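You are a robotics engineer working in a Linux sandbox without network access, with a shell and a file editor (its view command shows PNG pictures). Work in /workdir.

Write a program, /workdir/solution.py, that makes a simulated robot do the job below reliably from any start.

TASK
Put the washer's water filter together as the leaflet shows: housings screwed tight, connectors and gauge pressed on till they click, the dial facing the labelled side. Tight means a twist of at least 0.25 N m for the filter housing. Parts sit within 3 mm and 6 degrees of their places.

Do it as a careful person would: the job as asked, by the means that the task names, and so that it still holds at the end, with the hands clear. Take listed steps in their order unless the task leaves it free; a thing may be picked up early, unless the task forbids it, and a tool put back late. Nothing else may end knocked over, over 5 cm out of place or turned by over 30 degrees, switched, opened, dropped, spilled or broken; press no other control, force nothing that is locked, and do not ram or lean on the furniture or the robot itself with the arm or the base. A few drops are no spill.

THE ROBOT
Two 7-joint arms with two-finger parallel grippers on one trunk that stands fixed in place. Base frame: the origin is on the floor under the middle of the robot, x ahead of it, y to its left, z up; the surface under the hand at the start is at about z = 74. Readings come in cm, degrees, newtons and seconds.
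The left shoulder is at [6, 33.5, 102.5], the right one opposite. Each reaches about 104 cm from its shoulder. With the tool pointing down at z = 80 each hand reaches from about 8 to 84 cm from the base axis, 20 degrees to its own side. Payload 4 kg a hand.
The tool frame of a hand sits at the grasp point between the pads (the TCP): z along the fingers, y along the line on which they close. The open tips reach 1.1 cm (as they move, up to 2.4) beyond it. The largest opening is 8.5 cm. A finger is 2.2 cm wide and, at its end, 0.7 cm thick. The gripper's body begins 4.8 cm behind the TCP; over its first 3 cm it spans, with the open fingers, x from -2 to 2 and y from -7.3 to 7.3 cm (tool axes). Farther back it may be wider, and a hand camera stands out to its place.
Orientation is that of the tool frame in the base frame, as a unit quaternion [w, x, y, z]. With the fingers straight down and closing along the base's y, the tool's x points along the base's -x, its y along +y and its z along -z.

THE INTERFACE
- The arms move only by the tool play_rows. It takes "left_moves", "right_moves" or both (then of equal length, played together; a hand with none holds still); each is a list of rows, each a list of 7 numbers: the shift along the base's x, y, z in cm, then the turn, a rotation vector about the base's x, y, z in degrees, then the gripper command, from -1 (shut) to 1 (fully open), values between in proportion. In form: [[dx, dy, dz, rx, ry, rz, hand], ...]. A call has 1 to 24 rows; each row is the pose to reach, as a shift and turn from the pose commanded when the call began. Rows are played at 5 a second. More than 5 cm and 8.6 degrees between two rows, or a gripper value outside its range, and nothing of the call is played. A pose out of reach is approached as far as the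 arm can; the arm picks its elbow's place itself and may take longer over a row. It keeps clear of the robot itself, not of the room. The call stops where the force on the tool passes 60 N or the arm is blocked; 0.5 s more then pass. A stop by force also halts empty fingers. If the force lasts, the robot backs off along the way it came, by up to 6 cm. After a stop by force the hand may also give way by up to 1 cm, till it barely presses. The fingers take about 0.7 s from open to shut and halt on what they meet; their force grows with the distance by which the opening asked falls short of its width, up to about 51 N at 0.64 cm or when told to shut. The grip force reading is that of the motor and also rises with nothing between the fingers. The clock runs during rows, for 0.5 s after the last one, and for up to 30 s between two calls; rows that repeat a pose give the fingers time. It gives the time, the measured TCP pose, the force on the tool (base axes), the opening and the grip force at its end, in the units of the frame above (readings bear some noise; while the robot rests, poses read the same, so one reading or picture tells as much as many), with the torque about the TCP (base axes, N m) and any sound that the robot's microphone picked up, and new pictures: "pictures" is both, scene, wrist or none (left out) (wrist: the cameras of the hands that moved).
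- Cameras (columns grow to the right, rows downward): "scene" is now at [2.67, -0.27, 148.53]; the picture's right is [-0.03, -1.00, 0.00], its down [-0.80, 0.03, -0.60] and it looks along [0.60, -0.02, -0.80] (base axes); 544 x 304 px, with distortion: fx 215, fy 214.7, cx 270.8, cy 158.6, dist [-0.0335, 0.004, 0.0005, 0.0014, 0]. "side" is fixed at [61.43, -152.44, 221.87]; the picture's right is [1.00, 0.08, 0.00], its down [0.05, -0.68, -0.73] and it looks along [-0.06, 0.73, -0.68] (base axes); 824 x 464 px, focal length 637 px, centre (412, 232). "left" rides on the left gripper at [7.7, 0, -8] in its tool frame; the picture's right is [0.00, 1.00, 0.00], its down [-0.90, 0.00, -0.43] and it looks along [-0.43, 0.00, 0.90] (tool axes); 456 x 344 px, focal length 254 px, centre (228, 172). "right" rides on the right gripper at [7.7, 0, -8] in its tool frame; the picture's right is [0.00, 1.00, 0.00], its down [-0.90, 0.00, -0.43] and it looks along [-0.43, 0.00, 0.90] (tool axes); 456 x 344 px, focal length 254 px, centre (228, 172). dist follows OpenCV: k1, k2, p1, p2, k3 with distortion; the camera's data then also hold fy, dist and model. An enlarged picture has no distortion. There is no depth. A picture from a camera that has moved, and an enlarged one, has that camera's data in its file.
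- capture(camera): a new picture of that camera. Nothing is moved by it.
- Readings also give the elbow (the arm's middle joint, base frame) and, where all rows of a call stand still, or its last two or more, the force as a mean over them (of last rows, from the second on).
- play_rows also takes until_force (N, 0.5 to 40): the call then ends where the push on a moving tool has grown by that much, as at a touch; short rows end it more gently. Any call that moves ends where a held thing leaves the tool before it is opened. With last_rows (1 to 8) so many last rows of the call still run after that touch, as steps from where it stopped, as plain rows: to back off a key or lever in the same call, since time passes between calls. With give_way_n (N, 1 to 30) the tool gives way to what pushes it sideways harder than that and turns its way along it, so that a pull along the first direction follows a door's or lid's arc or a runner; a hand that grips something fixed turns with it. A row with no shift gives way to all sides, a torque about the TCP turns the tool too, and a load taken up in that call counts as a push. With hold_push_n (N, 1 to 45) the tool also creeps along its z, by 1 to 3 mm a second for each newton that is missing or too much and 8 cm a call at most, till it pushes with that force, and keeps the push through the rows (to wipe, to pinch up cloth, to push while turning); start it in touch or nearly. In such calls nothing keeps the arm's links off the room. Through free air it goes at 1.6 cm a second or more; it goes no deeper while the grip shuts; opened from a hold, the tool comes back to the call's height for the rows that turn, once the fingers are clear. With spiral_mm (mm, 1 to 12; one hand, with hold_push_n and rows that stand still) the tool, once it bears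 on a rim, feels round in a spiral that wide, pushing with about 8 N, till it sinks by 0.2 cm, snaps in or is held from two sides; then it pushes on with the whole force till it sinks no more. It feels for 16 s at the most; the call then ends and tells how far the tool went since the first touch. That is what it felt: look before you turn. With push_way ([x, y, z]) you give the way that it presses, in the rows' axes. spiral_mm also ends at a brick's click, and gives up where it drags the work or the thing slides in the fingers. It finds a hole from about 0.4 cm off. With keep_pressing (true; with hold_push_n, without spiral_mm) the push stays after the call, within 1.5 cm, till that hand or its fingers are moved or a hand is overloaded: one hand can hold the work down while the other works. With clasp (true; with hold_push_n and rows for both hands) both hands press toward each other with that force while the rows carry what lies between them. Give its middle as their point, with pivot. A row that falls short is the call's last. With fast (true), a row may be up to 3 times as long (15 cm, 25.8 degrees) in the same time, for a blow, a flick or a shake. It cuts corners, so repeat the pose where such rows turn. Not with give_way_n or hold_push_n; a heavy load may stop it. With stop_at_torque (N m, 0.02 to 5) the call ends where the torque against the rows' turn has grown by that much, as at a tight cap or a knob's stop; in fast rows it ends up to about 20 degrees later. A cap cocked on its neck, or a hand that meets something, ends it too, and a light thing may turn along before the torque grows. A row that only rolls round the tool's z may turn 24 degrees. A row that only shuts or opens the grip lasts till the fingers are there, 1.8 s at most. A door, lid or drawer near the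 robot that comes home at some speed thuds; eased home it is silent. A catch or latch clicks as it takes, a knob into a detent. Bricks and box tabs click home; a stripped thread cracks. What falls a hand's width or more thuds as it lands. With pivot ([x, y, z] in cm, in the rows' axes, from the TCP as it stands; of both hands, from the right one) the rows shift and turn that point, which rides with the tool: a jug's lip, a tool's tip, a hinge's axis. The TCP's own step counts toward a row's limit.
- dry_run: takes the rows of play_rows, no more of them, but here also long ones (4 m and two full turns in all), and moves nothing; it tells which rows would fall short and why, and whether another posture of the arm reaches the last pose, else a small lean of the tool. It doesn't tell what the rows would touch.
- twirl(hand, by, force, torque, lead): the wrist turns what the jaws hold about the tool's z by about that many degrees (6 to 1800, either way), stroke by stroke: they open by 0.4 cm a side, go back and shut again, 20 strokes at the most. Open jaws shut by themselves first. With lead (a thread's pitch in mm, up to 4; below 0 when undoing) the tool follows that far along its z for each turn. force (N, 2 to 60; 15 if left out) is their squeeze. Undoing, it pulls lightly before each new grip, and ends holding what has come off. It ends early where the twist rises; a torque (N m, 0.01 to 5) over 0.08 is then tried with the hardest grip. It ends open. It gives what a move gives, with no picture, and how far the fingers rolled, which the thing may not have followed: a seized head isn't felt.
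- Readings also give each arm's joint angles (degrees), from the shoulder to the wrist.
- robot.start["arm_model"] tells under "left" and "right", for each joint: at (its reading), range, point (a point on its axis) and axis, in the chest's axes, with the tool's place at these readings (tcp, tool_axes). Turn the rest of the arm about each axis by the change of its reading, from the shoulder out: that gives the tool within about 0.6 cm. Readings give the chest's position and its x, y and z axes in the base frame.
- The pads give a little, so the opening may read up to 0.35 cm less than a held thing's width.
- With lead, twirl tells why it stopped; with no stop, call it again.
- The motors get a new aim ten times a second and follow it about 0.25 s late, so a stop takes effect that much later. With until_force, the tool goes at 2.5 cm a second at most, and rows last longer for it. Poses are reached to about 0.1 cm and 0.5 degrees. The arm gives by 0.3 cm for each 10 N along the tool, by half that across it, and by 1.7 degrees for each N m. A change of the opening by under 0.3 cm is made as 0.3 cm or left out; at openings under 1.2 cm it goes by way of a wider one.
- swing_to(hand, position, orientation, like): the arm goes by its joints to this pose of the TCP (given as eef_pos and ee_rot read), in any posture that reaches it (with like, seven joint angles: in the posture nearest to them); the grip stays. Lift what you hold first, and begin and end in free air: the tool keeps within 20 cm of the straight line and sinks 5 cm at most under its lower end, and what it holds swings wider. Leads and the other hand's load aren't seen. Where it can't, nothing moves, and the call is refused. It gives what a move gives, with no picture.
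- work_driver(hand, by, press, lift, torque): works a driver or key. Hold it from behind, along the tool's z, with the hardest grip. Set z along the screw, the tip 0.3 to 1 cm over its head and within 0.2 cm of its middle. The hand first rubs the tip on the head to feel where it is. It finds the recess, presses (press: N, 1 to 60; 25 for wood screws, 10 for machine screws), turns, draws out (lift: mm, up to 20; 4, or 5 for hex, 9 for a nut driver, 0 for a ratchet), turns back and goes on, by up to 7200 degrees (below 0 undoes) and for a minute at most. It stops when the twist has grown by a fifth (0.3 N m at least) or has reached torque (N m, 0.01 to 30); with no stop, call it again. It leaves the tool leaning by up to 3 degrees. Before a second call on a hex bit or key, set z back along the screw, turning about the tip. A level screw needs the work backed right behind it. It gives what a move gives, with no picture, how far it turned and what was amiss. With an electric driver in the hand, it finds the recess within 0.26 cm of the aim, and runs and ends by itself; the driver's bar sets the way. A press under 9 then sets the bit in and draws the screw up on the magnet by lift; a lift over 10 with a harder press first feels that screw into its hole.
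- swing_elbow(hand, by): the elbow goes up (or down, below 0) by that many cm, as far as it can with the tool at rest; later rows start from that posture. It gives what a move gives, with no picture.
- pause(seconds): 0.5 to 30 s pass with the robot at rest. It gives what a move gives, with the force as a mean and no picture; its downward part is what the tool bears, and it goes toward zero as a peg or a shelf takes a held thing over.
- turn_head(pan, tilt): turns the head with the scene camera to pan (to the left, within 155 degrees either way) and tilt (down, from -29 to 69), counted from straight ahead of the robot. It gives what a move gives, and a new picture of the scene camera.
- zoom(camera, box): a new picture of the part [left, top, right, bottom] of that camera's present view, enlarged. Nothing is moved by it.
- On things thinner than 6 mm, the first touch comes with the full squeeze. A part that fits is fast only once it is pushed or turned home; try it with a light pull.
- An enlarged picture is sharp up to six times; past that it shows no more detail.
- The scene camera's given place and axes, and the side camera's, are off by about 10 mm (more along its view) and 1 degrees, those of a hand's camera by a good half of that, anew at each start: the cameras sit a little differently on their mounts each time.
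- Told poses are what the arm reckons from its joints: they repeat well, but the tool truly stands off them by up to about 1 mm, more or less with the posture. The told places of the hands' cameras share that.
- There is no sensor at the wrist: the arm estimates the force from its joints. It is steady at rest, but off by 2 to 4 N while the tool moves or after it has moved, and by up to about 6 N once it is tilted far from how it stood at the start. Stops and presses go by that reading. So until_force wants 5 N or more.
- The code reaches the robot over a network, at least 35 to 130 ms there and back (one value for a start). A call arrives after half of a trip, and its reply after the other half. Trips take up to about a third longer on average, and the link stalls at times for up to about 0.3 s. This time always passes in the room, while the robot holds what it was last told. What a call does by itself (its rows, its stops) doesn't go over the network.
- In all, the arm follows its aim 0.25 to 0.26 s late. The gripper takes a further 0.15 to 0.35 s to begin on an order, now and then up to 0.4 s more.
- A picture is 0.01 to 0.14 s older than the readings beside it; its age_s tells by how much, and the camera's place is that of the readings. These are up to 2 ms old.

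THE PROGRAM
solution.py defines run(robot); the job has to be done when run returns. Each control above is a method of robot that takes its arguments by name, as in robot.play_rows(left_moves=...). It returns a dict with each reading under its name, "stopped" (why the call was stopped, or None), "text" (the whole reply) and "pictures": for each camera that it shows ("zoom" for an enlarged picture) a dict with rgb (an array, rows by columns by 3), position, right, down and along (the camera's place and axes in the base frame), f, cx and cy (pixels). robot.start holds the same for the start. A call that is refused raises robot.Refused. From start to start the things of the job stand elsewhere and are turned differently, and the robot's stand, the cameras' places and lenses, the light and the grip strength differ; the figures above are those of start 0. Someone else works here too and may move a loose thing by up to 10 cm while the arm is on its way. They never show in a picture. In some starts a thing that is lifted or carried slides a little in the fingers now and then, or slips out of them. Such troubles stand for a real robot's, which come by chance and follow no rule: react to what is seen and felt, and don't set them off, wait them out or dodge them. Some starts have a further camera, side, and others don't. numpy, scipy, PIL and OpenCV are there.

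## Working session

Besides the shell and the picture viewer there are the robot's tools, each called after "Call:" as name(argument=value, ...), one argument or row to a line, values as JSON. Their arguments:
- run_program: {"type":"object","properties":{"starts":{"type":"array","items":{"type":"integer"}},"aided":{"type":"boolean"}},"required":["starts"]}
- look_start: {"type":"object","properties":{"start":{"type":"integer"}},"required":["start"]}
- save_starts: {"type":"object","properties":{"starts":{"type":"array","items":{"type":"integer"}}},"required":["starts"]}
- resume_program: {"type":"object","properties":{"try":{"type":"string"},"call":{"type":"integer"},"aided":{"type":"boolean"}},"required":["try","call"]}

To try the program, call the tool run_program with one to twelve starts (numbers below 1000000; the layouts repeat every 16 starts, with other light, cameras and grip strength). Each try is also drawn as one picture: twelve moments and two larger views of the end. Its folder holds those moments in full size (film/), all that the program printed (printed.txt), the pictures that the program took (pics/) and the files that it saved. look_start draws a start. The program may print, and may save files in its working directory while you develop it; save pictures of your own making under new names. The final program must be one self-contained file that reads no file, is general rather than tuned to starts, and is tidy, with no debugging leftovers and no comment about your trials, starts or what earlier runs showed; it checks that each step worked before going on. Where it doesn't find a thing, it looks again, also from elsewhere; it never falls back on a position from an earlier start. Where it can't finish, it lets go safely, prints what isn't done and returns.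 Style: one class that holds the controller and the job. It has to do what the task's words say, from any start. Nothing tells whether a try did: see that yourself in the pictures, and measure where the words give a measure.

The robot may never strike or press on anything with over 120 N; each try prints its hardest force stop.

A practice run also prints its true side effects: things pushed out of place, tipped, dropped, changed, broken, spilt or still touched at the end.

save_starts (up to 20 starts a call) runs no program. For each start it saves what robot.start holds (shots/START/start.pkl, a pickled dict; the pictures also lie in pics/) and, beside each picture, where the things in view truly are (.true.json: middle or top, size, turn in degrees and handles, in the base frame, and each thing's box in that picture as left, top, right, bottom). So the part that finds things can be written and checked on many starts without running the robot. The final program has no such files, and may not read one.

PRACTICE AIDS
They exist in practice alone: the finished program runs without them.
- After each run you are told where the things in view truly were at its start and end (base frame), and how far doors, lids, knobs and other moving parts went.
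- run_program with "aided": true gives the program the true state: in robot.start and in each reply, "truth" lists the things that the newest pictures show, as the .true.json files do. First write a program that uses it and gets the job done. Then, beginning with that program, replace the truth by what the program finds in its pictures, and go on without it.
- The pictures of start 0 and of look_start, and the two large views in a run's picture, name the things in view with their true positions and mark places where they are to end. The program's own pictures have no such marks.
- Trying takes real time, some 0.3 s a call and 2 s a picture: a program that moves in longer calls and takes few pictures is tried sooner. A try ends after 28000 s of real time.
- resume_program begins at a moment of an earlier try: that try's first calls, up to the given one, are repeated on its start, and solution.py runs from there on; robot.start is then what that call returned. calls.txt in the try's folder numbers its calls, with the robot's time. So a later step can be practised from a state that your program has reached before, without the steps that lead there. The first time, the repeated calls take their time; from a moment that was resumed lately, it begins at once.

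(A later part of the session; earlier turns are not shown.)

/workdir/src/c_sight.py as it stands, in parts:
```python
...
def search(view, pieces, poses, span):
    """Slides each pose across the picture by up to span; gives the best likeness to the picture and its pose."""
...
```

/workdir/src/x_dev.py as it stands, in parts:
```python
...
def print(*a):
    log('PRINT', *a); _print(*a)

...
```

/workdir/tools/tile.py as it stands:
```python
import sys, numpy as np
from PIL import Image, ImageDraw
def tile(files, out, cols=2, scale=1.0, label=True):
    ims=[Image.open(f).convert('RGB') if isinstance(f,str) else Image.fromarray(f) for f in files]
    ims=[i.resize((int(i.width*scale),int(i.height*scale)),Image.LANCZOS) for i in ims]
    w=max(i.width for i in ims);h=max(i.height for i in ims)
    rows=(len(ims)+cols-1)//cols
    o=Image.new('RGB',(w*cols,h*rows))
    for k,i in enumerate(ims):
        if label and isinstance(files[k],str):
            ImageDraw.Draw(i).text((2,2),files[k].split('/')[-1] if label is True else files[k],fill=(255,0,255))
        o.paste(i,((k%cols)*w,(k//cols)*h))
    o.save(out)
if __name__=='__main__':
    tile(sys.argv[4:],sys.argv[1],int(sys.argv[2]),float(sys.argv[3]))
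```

View /workdir/view/c126.png

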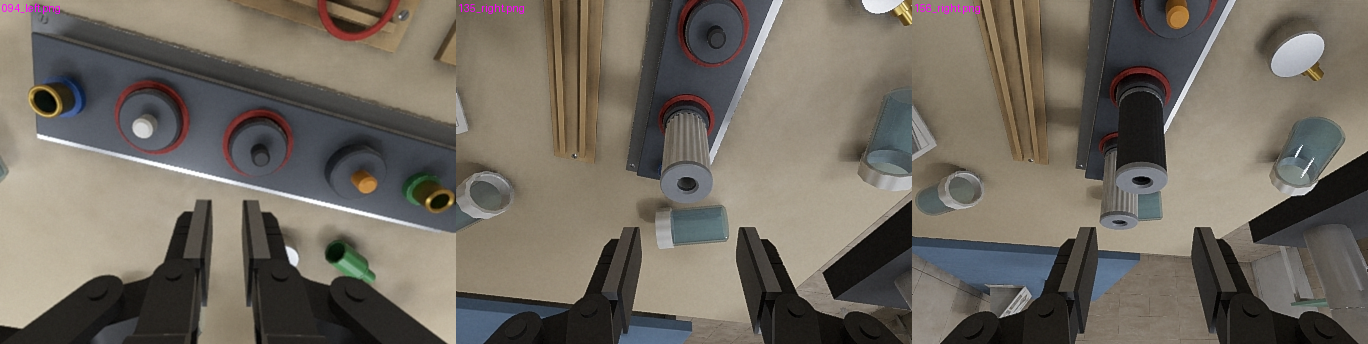

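Call:
run_program(
  starts=[123,124,125,127,5003,5009,20485,77783,314159,424242,650014,999996],
)

```text
start 123: the program ran to its end; ended at 1072 s after 454 calls; force stops 0; side effects: none; picture: runs/032_start123/film.png
truly, at the start (base frame, cm): sealing ring middle [67.5, 15.7, 75.4], turned -90.0 degrees; sediment cartridge middle [58.0, -38.6, 78.0], turned 175.0 degrees; sealing ring middle [67.4, 6.7, 75.4], turned -91.0 degrees; carbon cartridge middle [78.2, -29.3, 78.0], turned -14.0 degrees; sealing ring middle [67.5, -1.7, 75.4], turned -90.0 degrees; resin cartridge middle [44.4, -8.6, 78.0], turned -180.0 degrees; mesh strainer middle [68.6, -28.2, 75.6], turned 1.0 degrees; filter housing middle [57.6, 23.3, 76.8], turned -6.0 degrees; filter housing middle [47.3, 33.3, 76.8], turned 49.0 degrees; filter housing middle [44.6, 6.0, 76.8], turned 60.0 degrees; inlet connector middle [41.7, -22.2, 75.4], turned 153.0 degrees; outlet connector middle [39.7, -32.4, 75.4], turned -116.0 degrees; pressure gauge middle [56.8, -23.0, 75.0], turned 80.0 degrees
truly, at the end (base frame, cm): sealing ring middle [56.0, 10.3, 76.9], turned -113.0 degrees; sediment cartridge middle [56.0, 10.2, 82.3], turned -167.0 degrees; sealing ring middle [56.1, 2.0, 76.9], turned -82.0 degrees; carbon cartridge middle [56.0, 2.0, 82.3], turned 44.0 degrees; sealing ring middle [56.0, -6.2, 76.9], turned -80.0 degrees; resin cartridge middle [56.0, -6.2, 82.3], turned 153.0 degrees; mesh strainer middle [56.0, 16.6, 79.1], turned -180.0 degrees; filter housing middle [56.0, 2.0, 82.0], turned 97.0 degrees; filter housing middle [56.0, 10.2, 82.0], turned 71.0 degrees; filter housing middle [56.0, -6.2, 82.0], turned -86.0 degrees; inlet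 connector middle [56.0, 16.6, 80.5], turned 123.0 degrees; outlet connector middle [56.0, -12.6, 80.5], turned -75.0 degrees; pressure gauge middle [56.0, -17.2, 80.1], turned -90.0 degrees
The filter is put together.

start 124: the program ran to its end; ended at 1128 s after 502 calls; force stops 0; side effects: none; picture: runs/032_start124/film.png
truly, at the start (base frame, cm): sealing ring middle [67.5, 10.7, 75.4], turned -90.0 degrees; sediment cartridge middle [48.2, -31.5, 78.0], turned 79.0 degrees; sealing ring middle [67.5, 2.0, 75.4], turned -90.0 degrees; carbon cartridge middle [56.9, -41.9, 78.0], turned 167.0 degrees; sealing ring middle [67.5, -6.7, 75.4], turned -90.0 degrees; resin cartridge middle [58.8, -34.5, 78.0], turned -37.0 degrees; mesh strainer middle [61.5, -27.3, 75.6], turned 23.0 degrees; filter housing middle [68.8, 42.3, 76.8], turned -172.0 degrees; filter housing middle [75.1, 17.8, 76.8], turned 79.0 degrees; filter housing middle [75.7, 29.6, 76.8], turned -2.0 degrees; inlet connector middle [75.3, -10.2, 75.4], turned 151.0 degrees; outlet connector middle [42.9, -23.5, 75.4], turned -145.0 degrees; pressure gauge middle [67.2, -41.7, 75.0], turned -67.0 degrees; leaflet middle [91.2, -2.0, 87.3], turned -92.0 degrees
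truly, at the end (base frame, cm): sealing ring middle [56.0, 5.1, 76.9], turned -88.0 degrees; sediment cartridge middle [56.0, 5.2, 82.3], turned 73.0 degrees; sealing ring middle [56.0, -3.0, 76.9], turned -125.0 degrees; carbon cartridge middle [56.0, -3.0, 82.3], turned -157.0 degrees; sealing ring middle [56.0, -11.2, 76.9], turned -56.0 degrees; resin cartridge middle [56.0, -11.2, 82.3], turned 55.0 degrees; mesh strainer middle [56.0, 11.6, 79.1], turned 83.0 degrees; filter housing middle [56.0, 5.2, 82.0], turned 67.0 degrees; filter housing middle [56.0, -11.2, 82.0], turned 30.0 degrees; filter housing middle [56.0, -3.0, 82.0], turned 76.0 degrees; inlet connector middle [56.1, 11.6, 80.6], turned -120.0 degrees; outlet connector middle [56.0, -17.6, 80.5], turned 5.0 degrees; pressure gauge middle [56.0, -22.2, 80.1], turned -90.0 degrees
Looking again, as the sealing ring of the carbon stage slipped out of the fingers.
Looking again, as the housing of the carbon stage slipped out of the fingers.
The filter is put together.

start 125: the program ran to its end; ended at 1036 s after 441 calls; force stops 0; side effects: none; picture: runs/032_start125/film.png
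truly, at the start (base frame, cm): sealing ring middle [72.5, 15.7, 75.4], turned -90.0 degrees; sediment cartridge middle [42.5, -13.3, 78.0], turned -32.0 degrees; sealing ring middle [72.5, 7.0, 75.4], turned -90.0 degrees; carbon cartridge middle [59.5, -33.1, 78.0], turned 28.0 degrees; sealing ring middle [72.5, -1.7, 75.4], turned -90.0 degrees; resin cartridge middle [81.0, -5.9, 78.0], turned -82.0 degrees; mesh strainer middle [45.8, -31.2, 75.6], turned -79.0 degrees; filter housing middle [46.5, 0.5, 76.8], turned -13.0 degrees; filter housing middle [55.7, 36.9, 76.8], turned -11.0 degrees; filter housing middle [73.6, 35.5, 76.8], turned -160.0 degrees; inlet connector middle [76.7, -36.8, 75.4], turned -103.0 degrees; outlet connector middle [49.8, -13.4, 75.4], turned -81.0 degrees; pressure gauge middle [65.1, -23.5, 75.1], turned 158.0 degrees
truly, at the end (base frame, cm): sealing ring middle [61.1, 10.2, 76.9], turned -114.0 degrees; sediment cartridge middle [61.0, 10.2, 82.3], turned -138.0 degrees; sealing ring middle [61.0, 2.1, 76.9], turned -133.0 degrees; carbon cartridge middle [61.0, 2.0, 82.3], turned 44.0 degrees; sealing ring middle [61.0, -6.3, 76.9], turned -31.0 degrees; resin cartridge middle [61.0, -6.2, 82.3], turned -42.0 degrees; mesh strainer middle [61.0, 16.6, 79.1], turned 84.0 degrees; filter housing middle [61.0, -6.2, 82.0], turned -77.0 degrees; filter housing middle [61.0, 10.2, 82.0], turned 73.0 degrees; filter housing middle [61.0, 2.0, 82.0], turned 105.0 degrees; inlet connector middle [61.0, 16.6, 80.5], turned -8.0 degrees; outlet connector middle [61.0, -12.6, 80.5], turned 131.0 degrees; pressure gauge middle [61.0, -17.2, 80.1], turned -90.0 degrees
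The filter is put together.

start 127: the program ran to its end; ended at 1083 s after 433 calls; force stops 0; side effects: none; picture: runs/032_start127/film.png
truly, at the start (base frame, cm): sealing ring middle [72.5, 5.7, 75.4], turned -90.0 degrees; sediment cartridge middle [47.3, -21.2, 78.0], turned 47.0 degrees; sealing ring middle [72.5, -3.0, 75.4], turned -90.0 degrees; carbon cartridge middle [80.2, -40.8, 78.0], turned 121.0 degrees; sealing ring middle [72.4, -11.9, 75.4], turned -90.0 degrees; resin cartridge middle [80.1, -32.5, 78.0], turned -124.0 degrees; mesh strainer middle [54.1, -11.2, 74.7], turned -90.0 degrees; filter housing middle [67.2, 21.3, 76.8], turned -112.0 degrees; filter housing middle [41.6, 13.8, 76.8], turned 107.0 degrees; filter housing middle [53.8, 19.0, 76.8], turned 162.0 degrees; inlet connector middle [56.4, -52.5, 75.4], turned -96.0 degrees; outlet connector middle [40.0, -22.9, 75.4], turned 88.0 degrees; pressure gauge middle [46.1, -4.8, 75.0], turned -136.0 degrees
truly, at the end (base frame, cm): sealing ring middle [60.9, 0.3, 76.9], turned -118.0 degrees; sediment cartridge middle [61.0, 0.3, 82.3], turned 66.0 degrees; sealing ring middle [61.0, -8.0, 76.9], turned -71.0 degrees; carbon cartridge middle [61.0, -7.9, 82.3], turned -179.0 degrees; sealing ring middle [61.0, -16.2, 76.9], turned -78.0 degrees; resin cartridge middle [61.0, -16.1, 82.3], turned -76.0 degrees; mesh strainer middle [61.0, 6.6, 79.1], turned -18.0 degrees; filter housing middle [61.0, 0.2, 82.0], turned 89.0 degrees; filter housing middle [61.0, -16.2, 82.0], turned -7.0 degrees; filter housing middle [61.0, -8.0, 82.1], turned -87.0 degrees; inlet connector middle [61.0, 6.6, 80.5], turned -10.0 degrees; outlet connector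 middle [61.0, -22.6, 80.5], turned -124.0 degrees; pressure gauge middle [61.0, -27.2, 80.1], turned -90.0 degrees
The filter is put together.

start 5003: the program ran to its end; ended at 1122 s after 445 calls; force stops 0; side effects: none; picture: runs/032_start5003/film.png
truly, at the start (base frame, cm): sealing ring middle [67.5, 15.7, 75.4], turned -90.0 degrees; sediment cartridge middle [58.0, -38.6, 78.0], turned 175.0 degrees; sealing ring middle [67.4, 6.7, 75.4], turned -91.0 degrees; carbon cartridge middle [78.2, -29.3, 78.0], turned -14.0 degrees; sealing ring middle [67.5, -1.7, 75.4], turned -90.0 degrees; resin cartridge middle [44.4, -8.6, 78.0], turned -180.0 degrees; mesh strainer middle [68.6, -28.2, 75.6], turned 1.0 degrees; filter housing middle [57.6, 23.3, 76.8], turned -6.0 degrees; filter housing middle [47.3, 33.3, 76.8], turned 49.0 degrees; filter housing middle [44.6, 6.0, 76.8], turned 60.0 degrees; inlet connector middle [41.7, -22.2, 75.4], turned 153.0 degrees; outlet connector middle [39.7, -32.4, 75.4], turned -116.0 degrees; pressure gauge middle [56.8, -23.0, 75.0], turned 80.0 degrees
truly, at the end (base frame, cm): sealing ring middle [56.1, 10.2, 76.9], turned -80.0 degrees; sediment cartridge middle [56.0, 10.2, 82.3], turned -155.0 degrees; sealing ring middle [56.1, 2.0, 76.9], turned -81.0 degrees; carbon cartridge middle [56.0, 2.0, 82.3], turned 85.0 degrees; sealing ring middle [56.0, -6.1, 76.9], turned -92.0 degrees; resin cartridge middle [56.0, -6.2, 82.3], turned 139.0 degrees; mesh strainer middle [56.0, 16.6, 79.1], turned 45.0 degrees; filter housing middle [56.0, 2.0, 82.0], turned 87.0 degrees; filter housing middle [56.0, 10.2, 82.0], turned 68.0 degrees; filter housing middle [56.0, -6.2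, 82.0], turned -77.0 degrees; inlet connector middle [55.9, 16.6, 80.5], turned 126.0 degrees; outlet connector middle [56.0, -12.6, 80.5], turned -107.0 degrees; pressure gauge middle [56.0, -17.2, 80.1], turned -90.0 degrees
The filter is put together.

start 5009: the program ran to its end; ended at 1003 s after 424 calls; force stops 0; side effects: none; picture: runs/032_start5009/film.png
truly, at the start (base frame, cm): sealing ring middle [67.5, 20.7, 75.4], turned -90.0 degrees; sediment cartridge middle [42.6, -33.0, 78.0], turned 127.0 degrees; sealing ring middle [67.5, 12.0, 75.4], turned -90.0 degrees; carbon cartridge middle [53.5, -21.5, 78.0], turned 104.0 degrees; sealing ring middle [67.5, 3.3, 75.4], turned -90.0 degrees; resin cartridge middle [66.1, -22.1, 78.0], turned -103.0 degrees; mesh strainer middle [61.5, -38.1, 75.6], turned -144.0 degrees; filter housing middle [40.5, 23.7, 76.8], turned 35.0 degrees; filter housing middle [47.5, 40.7, 76.8], turned 19.0 degrees; filter housing middle [69.5, 47.7, 76.8], turned -111.0 degrees; inlet connector middle [82.2, -13.3, 75.4], turned 175.0 degrees; outlet connector middle [53.2, -30.6, 75.4], turned -85.0 degrees; pressure gauge middle [35.8, -16.1, 75.0], turned -163.0 degrees
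truly, at the end (base frame, cm): sealing ring middle [56.0, 15.1, 76.9], turned -71.0 degrees; sediment cartridge middle [56.0, 15.2, 82.3], turned 100.0 degrees; sealing ring middle [56.0, 6.9, 76.9], turned -86.0 degrees; carbon cartridge middle [56.0, 7.0, 82.3], turned 101.0 degrees; sealing ring middle [56.1, -1.1, 76.9], turned -87.0 degrees; resin cartridge middle [56.0, -1.2, 82.3], turned -87.0 degrees; mesh strainer middle [56.0, 21.6, 79.1], turned -144.0 degrees; filter housing middle [56.0, -1.2, 82.0], turned 58.0 degrees; filter housing middle [56.0, 7.0, 82.0], turned 79.0 degrees; filter housing middle [56.0, 15.2, 82.0], turned 70.0 degrees; inlet connector middle [56.0, 21.6, 80.5], turned 81.0 degrees; outlet connector middle [56.0, -7.6, 80.5], turned 122.0 degrees; pressure gauge middle [56.0, -12.2, 80.1], turned -90.0 degrees
The filter is put together.

start 20485: the program ran to its end; ended at 1068 s after 426 calls; force stops 0; side effects: none; picture: runs/032_start20485/film.png
truly, at the start (base frame, cm): sealing ring middle [67.5, 20.7, 75.4], turned -90.0 degrees; sediment cartridge middle [42.6, -11.7, 78.0], turned -28.0 degrees; sealing ring middle [67.5, 12.0, 75.4], turned -90.0 degrees; carbon cartridge middle [62.1, -29.6, 78.0], turned -25.0 degrees; sealing ring middle [67.5, 3.3, 75.4], turned -90.0 degrees; resin cartridge middle [59.3, -21.5, 78.0], turned 100.0 degrees; mesh strainer middle [47.3, -6.1, 75.6], turned -65.0 degrees; filter housing middle [39.2, 24.8, 76.8], turned -10.0 degrees; filter housing middle [57.7, 51.6, 76.8], turned 87.0 degrees; filter housing middle [61.6, 38.1, 76.8], turned 106.0 degrees; inlet connector middle [82.5, -18.3, 75.4], turned -145.0 degrees; outlet connector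 middle [41.7, 3.6, 75.4], turned -90.0 degrees; pressure gauge middle [77.7, -0.1, 75.0], turned -1.0 degrees
truly, at the end (base frame, cm): sealing ring middle [56.0, 15.2, 76.9], turned -117.0 degrees; sediment cartridge middle [56.0, 15.2, 82.3], turned 30.0 degrees; sealing ring middle [56.0, 7.1, 76.9], turned -122.0 degrees; carbon cartridge middle [56.0, 7.0, 82.3], turned -5.0 degrees; sealing ring middle [56.1, -1.1, 76.9], turned -90.0 degrees; resin cartridge middle [56.0, -1.1, 82.3], turned 117.0 degrees; mesh strainer middle [56.0, 21.6, 79.1], turned -7.0 degrees; filter housing middle [56.0, -1.2, 82.0], turned 108.0 degrees; filter housing middle [56.0, 15.2, 82.0], turned 87.0 degrees; filter housing middle [56.0, 7.0, 82.0], turned -150.0 degrees; inlet connector middle [56.0, 21.6, 80.5], turned -151.0 degrees; outlet connector middle [56.0, -7.6, 80.5], turned 90.0 degrees; pressure gauge middle [56.0, -12.2, 80.1], turned -90.0 degrees
The filter is put together.

start 77783: the program ran to its end; ended at 1346 s after 657 calls; force stops 0; side effects: ut filter bowl2 on the floor; picture: runs/032_start77783/film.png
truly, at the start (base frame, cm): sealing ring middle [67.5, 20.7, 75.4], turned -90.0 degrees; sediment cartridge middle [51.4, -38.7, 78.0], turned 16.0 degrees; sealing ring middle [67.5, 12.0, 75.4], turned -90.0 degrees; carbon cartridge middle [77.1, -24.1, 78.0], turned 87.0 degrees; sealing ring middle [67.5, 3.3, 75.4], turned -90.0 degrees; resin cartridge middle [66.7, -26.3, 78.0], turned 71.0 degrees; mesh strainer middle [71.9, -19.1, 75.6], turned -89.0 degrees; filter housing middle [73.8, 32.3, 76.8], turned -19.0 degrees; filter housing middle [59.1, 37.4, 76.8], turned -168.0 degrees; filter housing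 middle [34.0, 22.0, 76.8], turned 93.0 degrees; inlet connector middle [39.1, -2.5, 75.4], turned 152.0 degrees; outlet connector middle [58.6, -21.1, 75.4], turned -66.0 degrees; pressure gauge middle [43.8, 5.2, 75.0], turned -107.0 degrees
truly, at the end (base frame, cm): sealing ring middle [56.0, 15.3, 76.9], turned -110.0 degrees; sediment cartridge middle [56.0, 15.2, 82.3], turned 24.0 degrees; sealing ring middle [56.0, 7.1, 76.9], turned -109.0 degrees; carbon cartridge middle [56.0, 7.0, 82.3], turned 118.0 degrees; sealing ring middle [56.0, -1.1, 76.9], turned -88.0 degrees; resin cartridge middle [56.0, -1.2, 82.3], turned 98.0 degrees; mesh strainer middle [71.9, -19.1, 75.6], turned -89.0 degrees; filter housing middle [56.0, 7.0, 82.0], turned -27.0 degrees; filter housing middle [56.0, 15.2, 82.0], turned 20.0 degrees; filter housing middle [31.2, 54.1, 2.8], turned -133.0 degrees; inlet connector middle [39.1, -2.5, 75.4], turned 152.0 degrees; outlet connector middle [58.6, -21.1, 75.4], turned -66.0 degrees; pressure gauge middle [43.8, 5.2, 75.0], turned -107.0 degrees
Looking again, as stopped in row 13 (left hand): the held thing left the tool; the commanded pose is now the measured one.
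Looking again, as the housing of the sediment stage slipped out of the fingers.
Looking again, as the housing of the carbon stage slipped out of the fingers.
Looking again, as the housing of the resin stage slipped out of the fingers.
Looking again, as the housing of the resin stage slipped out of the fingers.
Looking again, as the housing of the resin stage is not to be seen.
Looking again, as the housing of the resin stage is not to be seen.
Looking again, as the housing of the resin stage is not to be seen.
Stopped, as the housing of the resin stage could not be fitted.
Not fitted: housing of the resin stage, strainer, inlet connector, outlet connector, gauge.

start 314159: the program ran to its end; ended at 1032 s after 437 calls; force stops 0; side effects: none; picture: runs/032_start314159/film.png
truly, at the start (base frame, cm): sealing ring middle [72.5, 5.7, 75.4], turned -90.0 degrees; sediment cartridge middle [47.3, -21.2, 78.0], turned 47.0 degrees; sealing ring middle [72.5, -3.0, 75.4], turned -90.0 degrees; carbon cartridge middle [80.1, -40.9, 78.0], turned 121.0 degrees; sealing ring middle [72.4, -11.9, 75.4], turned -90.0 degrees; resin cartridge middle [80.1, -32.5, 78.0], turned -124.0 degrees; mesh strainer middle [54.1, -11.2, 74.7], turned -90.0 degrees; filter housing middle [67.2, 21.3, 76.8], turned -112.0 degrees; filter housing middle [41.6, 13.7, 76.8], turned 107.0 degrees; filter housing middle [53.8, 18.9, 76.8], turned 162.0 degrees; inlet connector middle [56.4, -52.6, 75.4], turned -96.0 degrees; outlet connector middle [40.0, -22.9, 75.4], turned 88.0 degrees; pressure gauge middle [46.1, -4.8, 75.0], turned -136.0 degrees
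truly, at the end (base frame, cm): sealing ring middle [61.0, 0.3, 76.9], turned -118.0 degrees; sediment cartridge middle [61.0, 0.2, 82.3], turned 16.0 degrees; sealing ring middle [61.0, -8.1, 76.9], turned -46.0 degrees; carbon cartridge middle [61.0, -8.0, 82.3], turned -177.0 degrees; sealing ring middle [61.0, -16.1, 76.9], turned -105.0 degrees; resin cartridge middle [61.0, -16.2, 82.3], turned -70.0 degrees; mesh strainer middle [61.0, 6.6, 79.1], turned -20.0 degrees; filter housing middle [61.0, 0.2, 82.0], turned 85.0 degrees; filter housing middle [61.0, -16.2, 82.0], turned -37.0 degrees; filter housing middle [61.0, -8.0, 82.0], turned -91.0 degrees; inlet connector middle [61.0, 6.6, 80.5], turned -49.0 degrees; outlet connector middle [61.0, -22.6, 80.5], turned -87.0 degrees; pressure gauge middle [61.0, -27.2, 80.1], turned -90.0 degrees
The filter is put together.

start 424242: the program ran to its end; ended at 1106 s after 481 calls; force stops 0; side effects: none; picture: runs/032_start424242/film.png
truly, at the start (base frame, cm): sealing ring middle [72.5, 5.7, 75.4], turned -90.0 degrees; sediment cartridge middle [75.7, -46.9, 78.0], turned -50.0 degrees; sealing ring middle [72.5, -3.0, 75.4], turned -90.0 degrees; carbon cartridge middle [62.4, -44.3, 78.0], turned 157.0 degrees; sealing ring middle [72.5, -11.7, 75.4], turned -90.0 degrees; resin cartridge middle [48.6, -19.3, 78.0], turned -104.0 degrees; mesh strainer middle [68.2, -16.2, 74.7], turned 91.0 degrees; filter housing middle [56.1, 19.5, 76.8], turned 128.0 degrees; filter housing middle [42.4, -1.8, 76.8], turned -65.0 degrees; filter housing middle [78.9, 24.6, 76.8], turned 150.0 degrees; inlet connector middle [59.9, -35.5, 75.4], turned 86.0 degrees; outlet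 connector middle [79.5, -17.6, 75.4], turned 86.0 degrees; pressure gauge middle [85.6, -38.9, 75.0], turned -75.0 degrees
truly, at the end (base frame, cm): sealing ring middle [61.0, 0.2, 76.9], turned -145.0 degrees; sediment cartridge middle [61.0, 0.2, 82.3], turned 15.0 degrees; sealing ring middle [61.1, -8.0, 76.9], turned -29.0 degrees; carbon cartridge middle [61.0, -7.9, 82.3], turned -177.0 degrees; sealing ring middle [61.0, -16.1, 76.9], turned -101.0 degrees; resin cartridge middle [61.0, -16.1, 82.3], turned -121.0 degrees; mesh strainer middle [61.0, 6.7, 79.1], turned 145.0 degrees; filter housing middle [61.0, -8.0, 82.0], turned 61.0 degrees; filter housing middle [61.0, -16.2, 82.0], turned -55.0 degrees; filter housing middle [61.0, 0.2, 82.0], turned 68.0 degrees; inlet connector middle [61.0, 6.6, 80.5], turned 71.0 degrees; outlet connector middle [61.1, -22.5, 80.5], turned -98.0 degrees; pressure gauge middle [61.0, -27.2, 80.1], turned -90.0 degrees
The filter is put together.

start 650014: the program ran to its end; ended at 1072 s after 457 calls; force stops 0; side effects: none; picture: runs/032_start650014/film.png
truly, at the start (base frame, cm): sealing ring middle [72.5, 15.7, 75.4], turned -90.0 degrees; sediment cartridge middle [57.9, -28.2, 78.0], turned -23.0 degrees; sealing ring middle [72.5, 7.0, 75.4], turned -90.0 degrees; carbon cartridge middle [86.5, -32.5, 78.0], turned -65.0 degrees; sealing ring middle [72.5, -1.7, 75.4], turned -90.0 degrees; resin cartridge middle [42.5, -20.1, 78.0], turned -95.0 degrees; mesh strainer middle [63.7, -43.2, 75.6], turned 39.0 degrees; filter housing middle [38.6, 6.5, 76.8], turned -65.0 degrees; filter housing middle [55.6, 26.1, 76.8], turned -160.0 degrees; filter housing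 middle [85.0, 29.6, 76.8], turned 45.0 degrees; inlet connector middle [60.9, -37.1, 75.4], turned 118.0 degrees; outlet connector middle [50.3, -12.6, 75.4], turned -114.0 degrees; pressure gauge middle [48.1, -3.9, 75.0], turned 70.0 degrees
truly, at the end (base frame, cm): sealing ring middle [61.0, 10.3, 76.9], turned -121.0 degrees; sediment cartridge middle [61.0, 10.2, 82.3], turned -72.0 degrees; sealing ring middle [61.0, 2.1, 76.9], turned -130.0 degrees; carbon cartridge middle [61.0, 2.0, 82.3], turned -3.0 degrees; sealing ring middle [61.0, -6.3, 76.9], turned -46.0 degrees; resin cartridge middle [61.0, -6.2, 82.3], turned -141.0 degrees; mesh strainer middle [61.0, 16.6, 79.1], turned -156.0 degrees; filter housing middle [61.0, -6.2, 82.0], turned 112.0 degrees; filter housing middle [61.0, 10.2, 82.0], turned 60.0 degrees; filter housing middle [61.0, 2.0, 82.0], turned 90.0 degrees; inlet connector middle [61.0, 16.6, 80.5], turned -29.0 degrees; outlet connector middle [61.0, -12.5, 80.5], turned 35.0 degrees; pressure gauge middle [61.0, -17.2, 80.1], turned -90.0 degrees
The filter is put together.

start 999996: the program ran to its end; ended at 1102 s after 454 calls; force stops 0; side effects: none; picture: runs/032_start999996/film.png
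truly, at the start (base frame, cm): sealing ring middle [67.5, 10.7, 75.4], turned -90.0 degrees; sediment cartridge middle [48.2, -31.5, 78.0], turned 79.0 degrees; sealing ring middle [67.5, 2.0, 75.4], turned -90.0 degrees; carbon cartridge middle [56.9, -41.9, 78.0], turned 167.0 degrees; sealing ring middle [67.5, -6.7, 75.4], turned -90.0 degrees; resin cartridge middle [58.8, -34.5, 78.0], turned -37.0 degrees; mesh strainer middle [61.5, -27.3, 75.6], turned 23.0 degrees; filter housing middle [68.8, 42.3, 76.8], turned -172.0 degrees; filter housing middle [75.1, 17.8, 76.8], turned 79.0 degrees; filter housing middle [75.7, 29.6, 76.8], turned -2.0 degrees; inlet connector middle [75.3, -10.2, 75.4], turned 151.0 degrees; outlet connector middle [42.9, -23.5, 75.4], turned -145.0 degrees; pressure gauge middle [67.2, -41.7, 75.0], turned -67.0 degrees
truly, at the end (base frame, cm): sealing ring middle [56.0, 5.1, 76.9], turned -73.0 degrees; sediment cartridge middle [56.0, 5.2, 82.3], turned 55.0 degrees; sealing ring middle [56.0, -3.0, 76.9], turned -46.0 degrees; carbon cartridge middle [56.0, -3.0, 82.3], turned 179.0 degrees; sealing ring middle [56.0, -11.2, 76.9], turned -60.0 degrees; resin cartridge middle [56.0, -11.2, 82.3], turned -5.0 degrees; mesh strainer middle [56.0, 11.6, 79.1], turned 129.0 degrees; filter housing middle [56.0, 5.2, 82.0], turned 83.0 degrees; filter housing middle [56.0, -11.2, 82.0], turned 42.0 degrees; filter housing middle [56.0, -3.0, 82.0], turned 93.0 degrees; inlet connector middle [56.1, 11.6, 80.6], turned -125.0 degrees; outlet connector middle [56.1, -17.5, 80.5], turned -10.0 degrees; pressure gauge middle [56.0, -22.2, 80.1], turned -90.0 degrees
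The filter is put together.
```

View /workdir/runs/032_start77783/film.png

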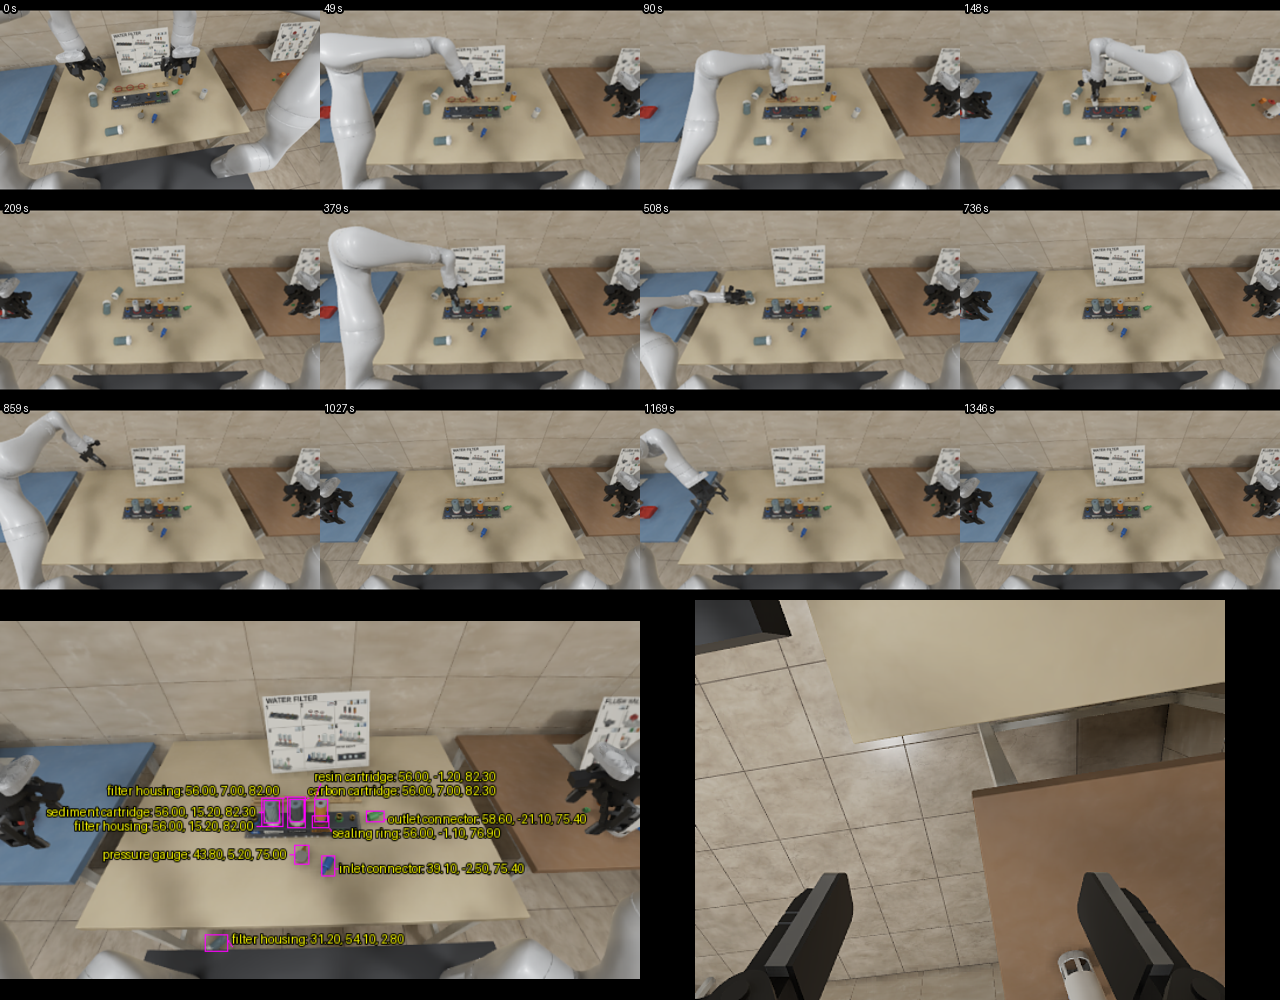

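```bash
cd /workdir; ls runs/032_start77783/pics | grep png | grep -v zoom | tr '\n' ' '; echo; awk '{printf "%s:%s:%s ", $1,$2,substr($4,1,3)}' runs/032_start77783/calls.txt | tr ' ' '\n' | sed -n 290,400p | tr '\n' ' '; cat tools/drops.py; cat exp/roll.py
```

```text
000_left.png 000_right.png 000_scene.png 006_scene.png 021_right.png 026_right.png 031_right.png 041_left.png 046_left.png 053_left.png 057_left.png 068_left.png 074_left.png 077_left.png 087_left.png 093_left.png 096_left.png 107_left.png 113_left.png 119_right.png 129_right.png 136_right.png 139_right.png 149_right.png 156_right.png 159_right.png 169_right.png 175_right.png 184_left.png 188_left.png 203_left.png 206_scene.png 219_left.png 228_left.png 244_left.png 247_left.png 258_left.png 269_left.png 271_left.png 286_left.png 289_scene.png 302_left.png 311_left.png 318_left.png 326_left.png 341_left.png 344_left.png 359_right.png 362_scene.png 375_left.png 389_right.png 393_scene.png 407_left.png 411_left.png 416_left.png 420_left.png 423_left.png 427_left.png 430_scene.png 444_left.png 448_left.png 452_left.png 457_left.png 460_left.png 464_left.png 467_scene.png 481_left.png 485_left.png 489_left.png 493_left.png 498_left.png 502_left.png 508_right.png 512_right.png 516_right.png 521_right.png 525_right.png 529_right.png 533_right.png 536_scene.png 550_left.png 554_left.png 558_left.png 562_left.png 570_left.png 574_left.png 577_scene.png 591_left.png 595_left.png 599_left.png 603_left.png 607_left.png 612_left.png 618_right.png 622_right.png 626_right.png 630_right.png 634_right.png 638_right.png 642_right.png 646_scene.png 660_left.png 664_left.png 668_left.png 672_left.png 676_left.png 680_left.png 687_right.png 691_right.png 695_right.png 699_right.png 703_right.png 707_right.png 
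290:538.4:pla 291:539.9:pla 292:541.1:pla 293:541.9:pla 294:603.8:twi 295:633.8:twi 296:650.1:twi 297:662.8:twi 298:663.7:pla 299:663.8:cap 300:669.6:pla 301:670.9:pla 302:671.0:cap 303:672.0:pla 304:672.9:pla 305:675.9:pla 306:677.8:pla 307:678.5:pla 308:679.8:pla 309:681.0:pla 310:681.9:pla 311:684.3:pla 312:685.1:pla 313:689.4:pla 314:690.2:pla 315:691.2:pau 316:691.3:cap 317:695.1:pla 318:695.9:pla 319:697.0:tur 320:697.0:zoo 321:697.1:zoo 322:697.2:zoo 323:697.3:zoo 324:697.4:zoo 325:697.4:zoo 326:697.5:zoo 327:697.6:zoo 328:697.7:zoo 329:697.8:zoo 330:708.6:pla 331:709.7:pla 332:709.8:cap 333:710.8:pla 334:711.6:pla 335:714.4:pla 336:716.2:pla 337:717.0:pla 338:718.4:pla 339:719.6:pla 340:720.7:pla 341:723.6:pla 342:725.1:pla 343:728.7:pla 344:729.5:pla 345:730.6:pau 346:730.6:cap 347:734.4:pla 348:735.2:pla 349:736.2:tur 350:736.3:zoo 351:736.4:zoo 352:736.5:zoo 353:736.6:zoo 354:736.6:zoo 355:736.7:zoo 356:736.8:zoo 357:736.9:zoo 358:737.0:zoo 359:737.0:zoo 360:750.7:pla 361:752.3:pla 362:753.3:pau 363:753.4:cap 364:762.5:pla 365:763.3:pla 366:764.3:pau 367:764.4:cap 368:774.4:pla 369:775.2:pla 370:776.2:pau 371:776.3:cap 372:782.4:pla 373:783.2:pla 374:784.2:pau 375:784.3:cap 376:795.4:pla 377:796.2:pla 378:796.3:cap 379:801.2:pla 380:802.0:pla 381:803.1:pau 382:803.2:cap 383:811.1:pla 384:811.9:pla 385:813.0:tur 386:813.0:zoo 387:813.1:zoo 388:813.2:zoo 389:813.3:zoo 390:813.4:zoo 391:813.4:zoo 392:813.5:zoo 393:813.6:zoo 394:813.7:zoo 395:813.8:zoo 396:827.3:pla 397:828.8:pla 398:829.9:pau 399:830.0:cap 400:838.5:pla import re,glob,sys,numpy as np
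for f in sorted(glob.glob('/workdir/runs/'+sys.argv[1]+'/log.txt')):
    L=open(f).read().split('\n')
    for i,l in enumerate(L):
        m=re.search(r'CHAOS (.*) at \[(.*)\]',l)
        if m:
            p=np.array(eval(m[2])); out='?'
            for n in L[i+1:]:
                k=re.search(r'PLAN .* at \[([^\]]*)\] tilt (\d+)',n)
                if k: q=np.array(k[1].split(),float); out=f'{q.round(0)} tilt {k[2]} dist {np.hypot(*(q-p)[:2]):.0f}' if m[1] in n else 'seat'; break
                if 'not to be seen' in n: out='LOST'; break
            print(f.split('/')[-2][4:],m[1][:22].ljust(22),p.round(0),out)


import zlib
class Exp(Dev):
    armed = False
    def play(self, hand, steps, **options):
        if self.load and not options and len(steps) >= 5 and self.armed:
            self.armed = False; k = int(self.rng.integers(3, min(len(steps), 12)))
            shut, wide = -1, min(1, 2 * (self.load.hold.width + 1.5) / FULL_OPENING - 1)
            steps = [*steps, steps[-1], steps[-1], steps[-1]]
            rows = [[*map(float, s), float(shut if i < max(k - 2, 0) else wide)] for i, s in enumerate(steps[:min(k + 2, 24)])]
            load, self.load = self.load, None
            self.call('play_rows', **{f'{hand}_moves': rows}, pictures='none'); log(self.t(), 'CHAOS', load.part.name, 'at', self.state[hand + '_eef_pos'])
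            word = 'housing' if load.part.kind == 'housing' else load.part.name; last = np.array(self.state[hand + '_eef_pos']); t0 = self.state['time_s']; tr = []
            for dt in (0, .5, .5, .5, .5, 1, 1, 2, 2, 4, 6):
                if dt: self.call('pause', seconds=dt)
                r = self.call('capture', camera='scene')
                ts = [t for t in r['truth'] if word in t['name']]
                if ts: last = np.array(min(ts, key=lambda t: length(last - t['centre']))['centre']); tr.append((self.state['time_s'] - t0, *last))
            tr = np.array(tr); log('TRACK', load.part.kind, 'z', self.state[hand + '_eef_pos'][2], tr[0, 1:3], tr[-1, 1:], 't', tr[[1, 2, 4, 6, 8, -1], 0].round(1) if len(tr) > 8 else '', 'd', length(tr[:, 1:3] - tr[0, 1:3]).round(0))
            raise RuntimeError('drop')
        return super().play(hand, steps, **options)
    def run(self):
        self.rng = np.random.default_rng(zlib.crc32(self.robot.start['pictures']['scene']['rgb'].tobytes())); self.prepare()
        for i in (6, 3, 10, 7, 9, 4, 8, 11, 6, 5, 7):
            part = self.working = self.parts[i]; self.armed = True
            try:
                if part.pose is not None: self.advance(part, False)
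            except RuntimeError as e: log(e)
            self.armed = False; self.free_hands(); self.take_stock(*self.overview())
Dev = Exp
```

```bash
cd /workdir && P=runs/032_start77783/pics; python tools/tile.py view/f.png 3 1 $P/344_left.png $P/359_right.png $P/362_scene.png $P/375_left.png $P/389_right.png $P/393_scene.png; grep -h -B3 -A1 "CALLFAIL.*slipped\|held thing left" runs/030_start*/log.txt | grep "CALLFAIL\|take w" | cut -c1-190 | head -50
```

```text
[138 t=221]  take w 3.77 gf 35.9 off [ 0.01 -0.03 -0.02  0.02 -0.09  0.34] F [0.3, -0.2, 0.1]
[140 t=223]    CALLFAIL play_rows the resin cartridge slipped out of the fingers stopped in row 5 (right hand): the held  at [53.66, -5.77, 90.89]
[224 t=471]  take w 5.19 gf 35.5 off [ 0.01  0.03 -0.02  0.05  0.12  0.1 ] F [-0.9, 1.2, 0.2]
[226 t=477]    CALLFAIL play_rows the housing of the carbon stage slipped out of the fingers stopped in row 20 (left hand): the held  at [51.44, 28.92, 84.36]
[390 t=954]  take w 1.36 gf 35.8 off [ 0.04  0.    0.09 -0.05  0.23 -0.14] F [-1.2, 0.6, 0.6]
[392 t=956]    CALLFAIL play_rows the strainer slipped out of the fingers stopped in row 3 (left hand): the held t at [50.65, 14.11, 87.58]
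[314 t=834]  take w 2.75 gf 47.9 off [-0.04 -0.05 -0.08 -0.11  0.03  0.32] F [-0.1, -0.8, 0.4]
[316 t=839]    CALLFAIL play_rows the inlet connector slipped out of the fingers stopped in row 17 (right hand): the held at [69.72, 1.6, 82.3]
[344 t=876]  take w 2.75 gf 47.4 off [-0.01 -0.07  0.01  0.04 -0.03 -0.  ] F [-0.6, -1.7, -0.2]
[345 t=877]    CALLFAIL play_rows the inlet connector slipped out of the fingers  at [76.64, 3.75, 79.15]
[449 t=1037]  take w 4.2 gf 47.2 off [ 0.01 -0.06  0.03  0.07 -0.2  -0.21] F [-1.2, -1.6, -0.8]
[451 t=1039]    CALLFAIL play_rows the gauge slipped out of the fingers stopped in row 1 (right hand): the held  at [59.29, -29.22, 79.77]
[215 t=458]  take w 5.15 gf 42.6 off [-0.07 -0.01  0.   -0.3   0.02 -0.27] F [0.3, -0.2, 1.7]
[217 t=461]    CALLFAIL play_rows the housing of the carbon stage slipped out of the fingers stopped in row 5 (left hand): the held t at [48.02, 12.47, 95.25]
[462 t=1096]  take w 4.19 gf 43.0 off [-0.01 -0.08  0.04 -0.24  0.05  0.06] F [0.5, -2.3, 1.1]
[464 t=1098]    CALLFAIL play_rows the gauge slipped out of the fingers stopped in row 1 (right hand): the held  at [63.86, -24.87, 79.86]
[281 t=760]  take w 1.4 gf 51.0 off [-0.06  0.02 -0.01  0.33  0.16 -0.04] F [-0.8, 0.3, -0.9]
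[284 t=770]    CALLFAIL play_rows the strainer slipped out of the fingers stopped in row 8 (right hand): the held  at [50.51, 5.68, 88.63]
[85 t=141]  take w 0.71 gf 46.0 off [ 0.04  0.02 -0.11 -0.32 -0.21 -0.33] F [0.6, -0.3, 2.5]
[91 t=148]    CALLFAIL play_rows the sealing ring of the resin stage slipped out of the fingers stopped in row 6 (right hand): the held  at [60.26, -8.42, 80.68]
[161 t=251]  take w 5.17 gf 45.1 off [-0.04 -0.03  0.01  0.1   0.09  0.07] F [-0.8, 0.0, 0.3]
[165 t=261]    CALLFAIL swing_to the housing of the sediment stage slipped out of the fingers stopped (left hand): the held thing left at [59.61, 35.65, 89.42]
[285 t=775]  take w 1.36 gf 37.8 off [ 0.02 -0.02 -0.04  0.18  0.14 -0.25] F [-0.8, -2.1, 1.6]
[287 t=779]    CALLFAIL play_rows the strainer slipped out of the fingers stopped in row 16 (right hand): the held at [66.36, -2.53, 84.66]
[404 t=964]  take w 2.8 gf 37.4 off [0.01 0.03 0.01 0.21 0.35 0.05] F [-1.3, -1.6, 0.6]
[407 t=970]    CALLFAIL play_rows the outlet connector slipped out of the fingers stopped in row 3 (right hand): the held  at [54.38, -26.94, 86.72]
[363 t=892]  take w 2.77 gf 41.3 off [-0.12 -0.05  0.01  0.15  0.   -0.02] F [2.4, -0.4, 1.2]
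[365 t=894]    CALLFAIL play_rows the inlet connector slipped out of the fingers stopped in row 6 (left hand): the held t at [46.51, 8.37, 80.77]
```

View /workdir/view/f.png

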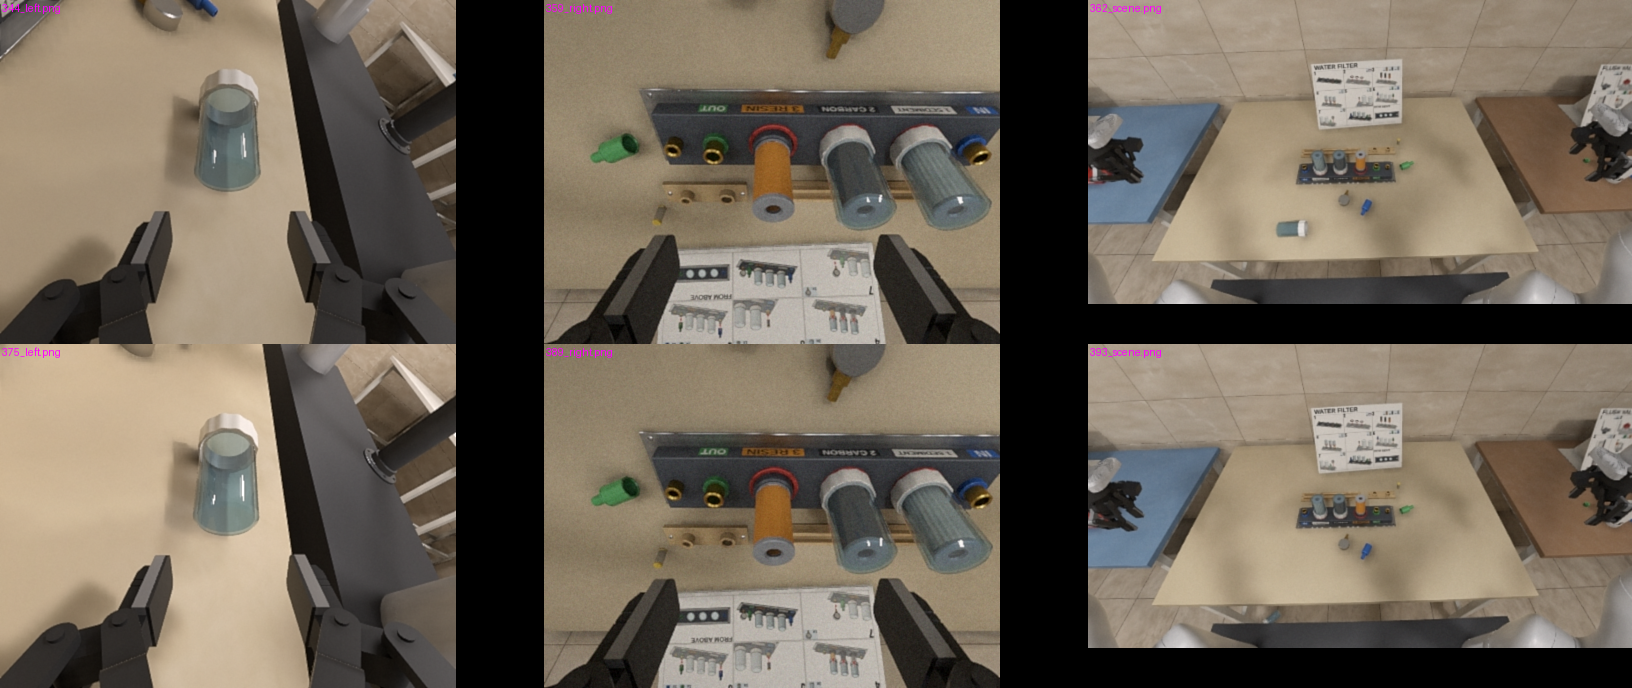

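```bash
cd /workdir && cat > tools/slips.py <<'EOF'
import re,glob,sys,numpy as np
for pat in sys.argv[1:]:
  for f in sorted(glob.glob('/workdir/runs/'+pat+'/log.txt')):
    L=open(f).read().split('\n'); src=None
    for i,l in enumerate(L):
        k=re.search(r'PLAN .* at \[([^\]]*)\] tilt (\d+)',l)
        if k: src=(np.array(k[1].split(),float).round(0)[:2],k[2], 'seat' if ' seat ' in l else 'down')
        m=re.search(r'CALLFAIL \S+ the (.*) slipped.* at \[(.*)\]',l)
        if m:
            p=np.array(eval(m[2])); out='?'
            for n in L[i+1:]:
                k=re.search(r'PLAN .* at \[([^\]]*)\] tilt (\d+)',n)
                if k: q=np.array(k[1].split(),float); out=f'{q.round(0)[:2]} t{k[2]} dist {np.hypot(*(q-p)[:2]):.0f}' if m[1] in n else 'seat'; break
                if 'not to be seen' in n: out='LOST'; break
            print(f.split('/')[-2].replace('_start',':'),m[1][:14].ljust(14),*src,p.round(0),out)
EOF
python tools/slips.py '021*' '024*' '028*' '030*'
```

```text
030:100 resin cartridg [45. -7.] 0 seat [54. -6. 91.] [42.  3.] t90 dist 14
030:100 housing of the [59. 33.] 90 down [51. 29. 84.] [53. 45.] t90 dist 16
030:100 strainer       [50. 14.] 0 seat [51. 14. 88.] [52. 13.] t90 dist 1
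030:102 inlet connecto [ 77. -35.] 90 down [70.  2. 82.] [77.  4.] t90 dist 8
030:102 inlet connecto [77.  4.] 90 down [77.  4. 79.] [77.  5.] t90 dist 1
030:102 gauge          [ 58. -28.] 90 seat [ 59. -29.  80.] [ 58. -26.] t90 dist 3
030:104 housing of the [45. 14.] 1 seat [48. 12. 95.] [60. 27.] t90 dist 19
030:104 gauge          [ 65. -23.] 90 seat [ 64. -25.  80.] [ 65. -21.] t90 dist 4
030:105 strainer       [ 87. -50.] 0 down [51.  6. 89.] [ 54. -11.] t90 dist 17
030:109 sealing ring o [73. -2.] 0 seat [60. -8. 81.] seat
030:109 housing of the [56. 37.] 90 down [60. 36. 89.] [56. 44.] t90 dist 9
030:97 strainer       [ 61. -38.] 0 seat [66. -3. 85.] [64.  2.] t90 dist 5
030:97 outlet connect [ 53. -31.] 90 down [ 54. -27.  87.] [ 57. -33.] t90 dist 6
030:98 inlet connecto [45.  7.] 90 down [47.  8. 81.] [45.  7.] t90 dist 2
```

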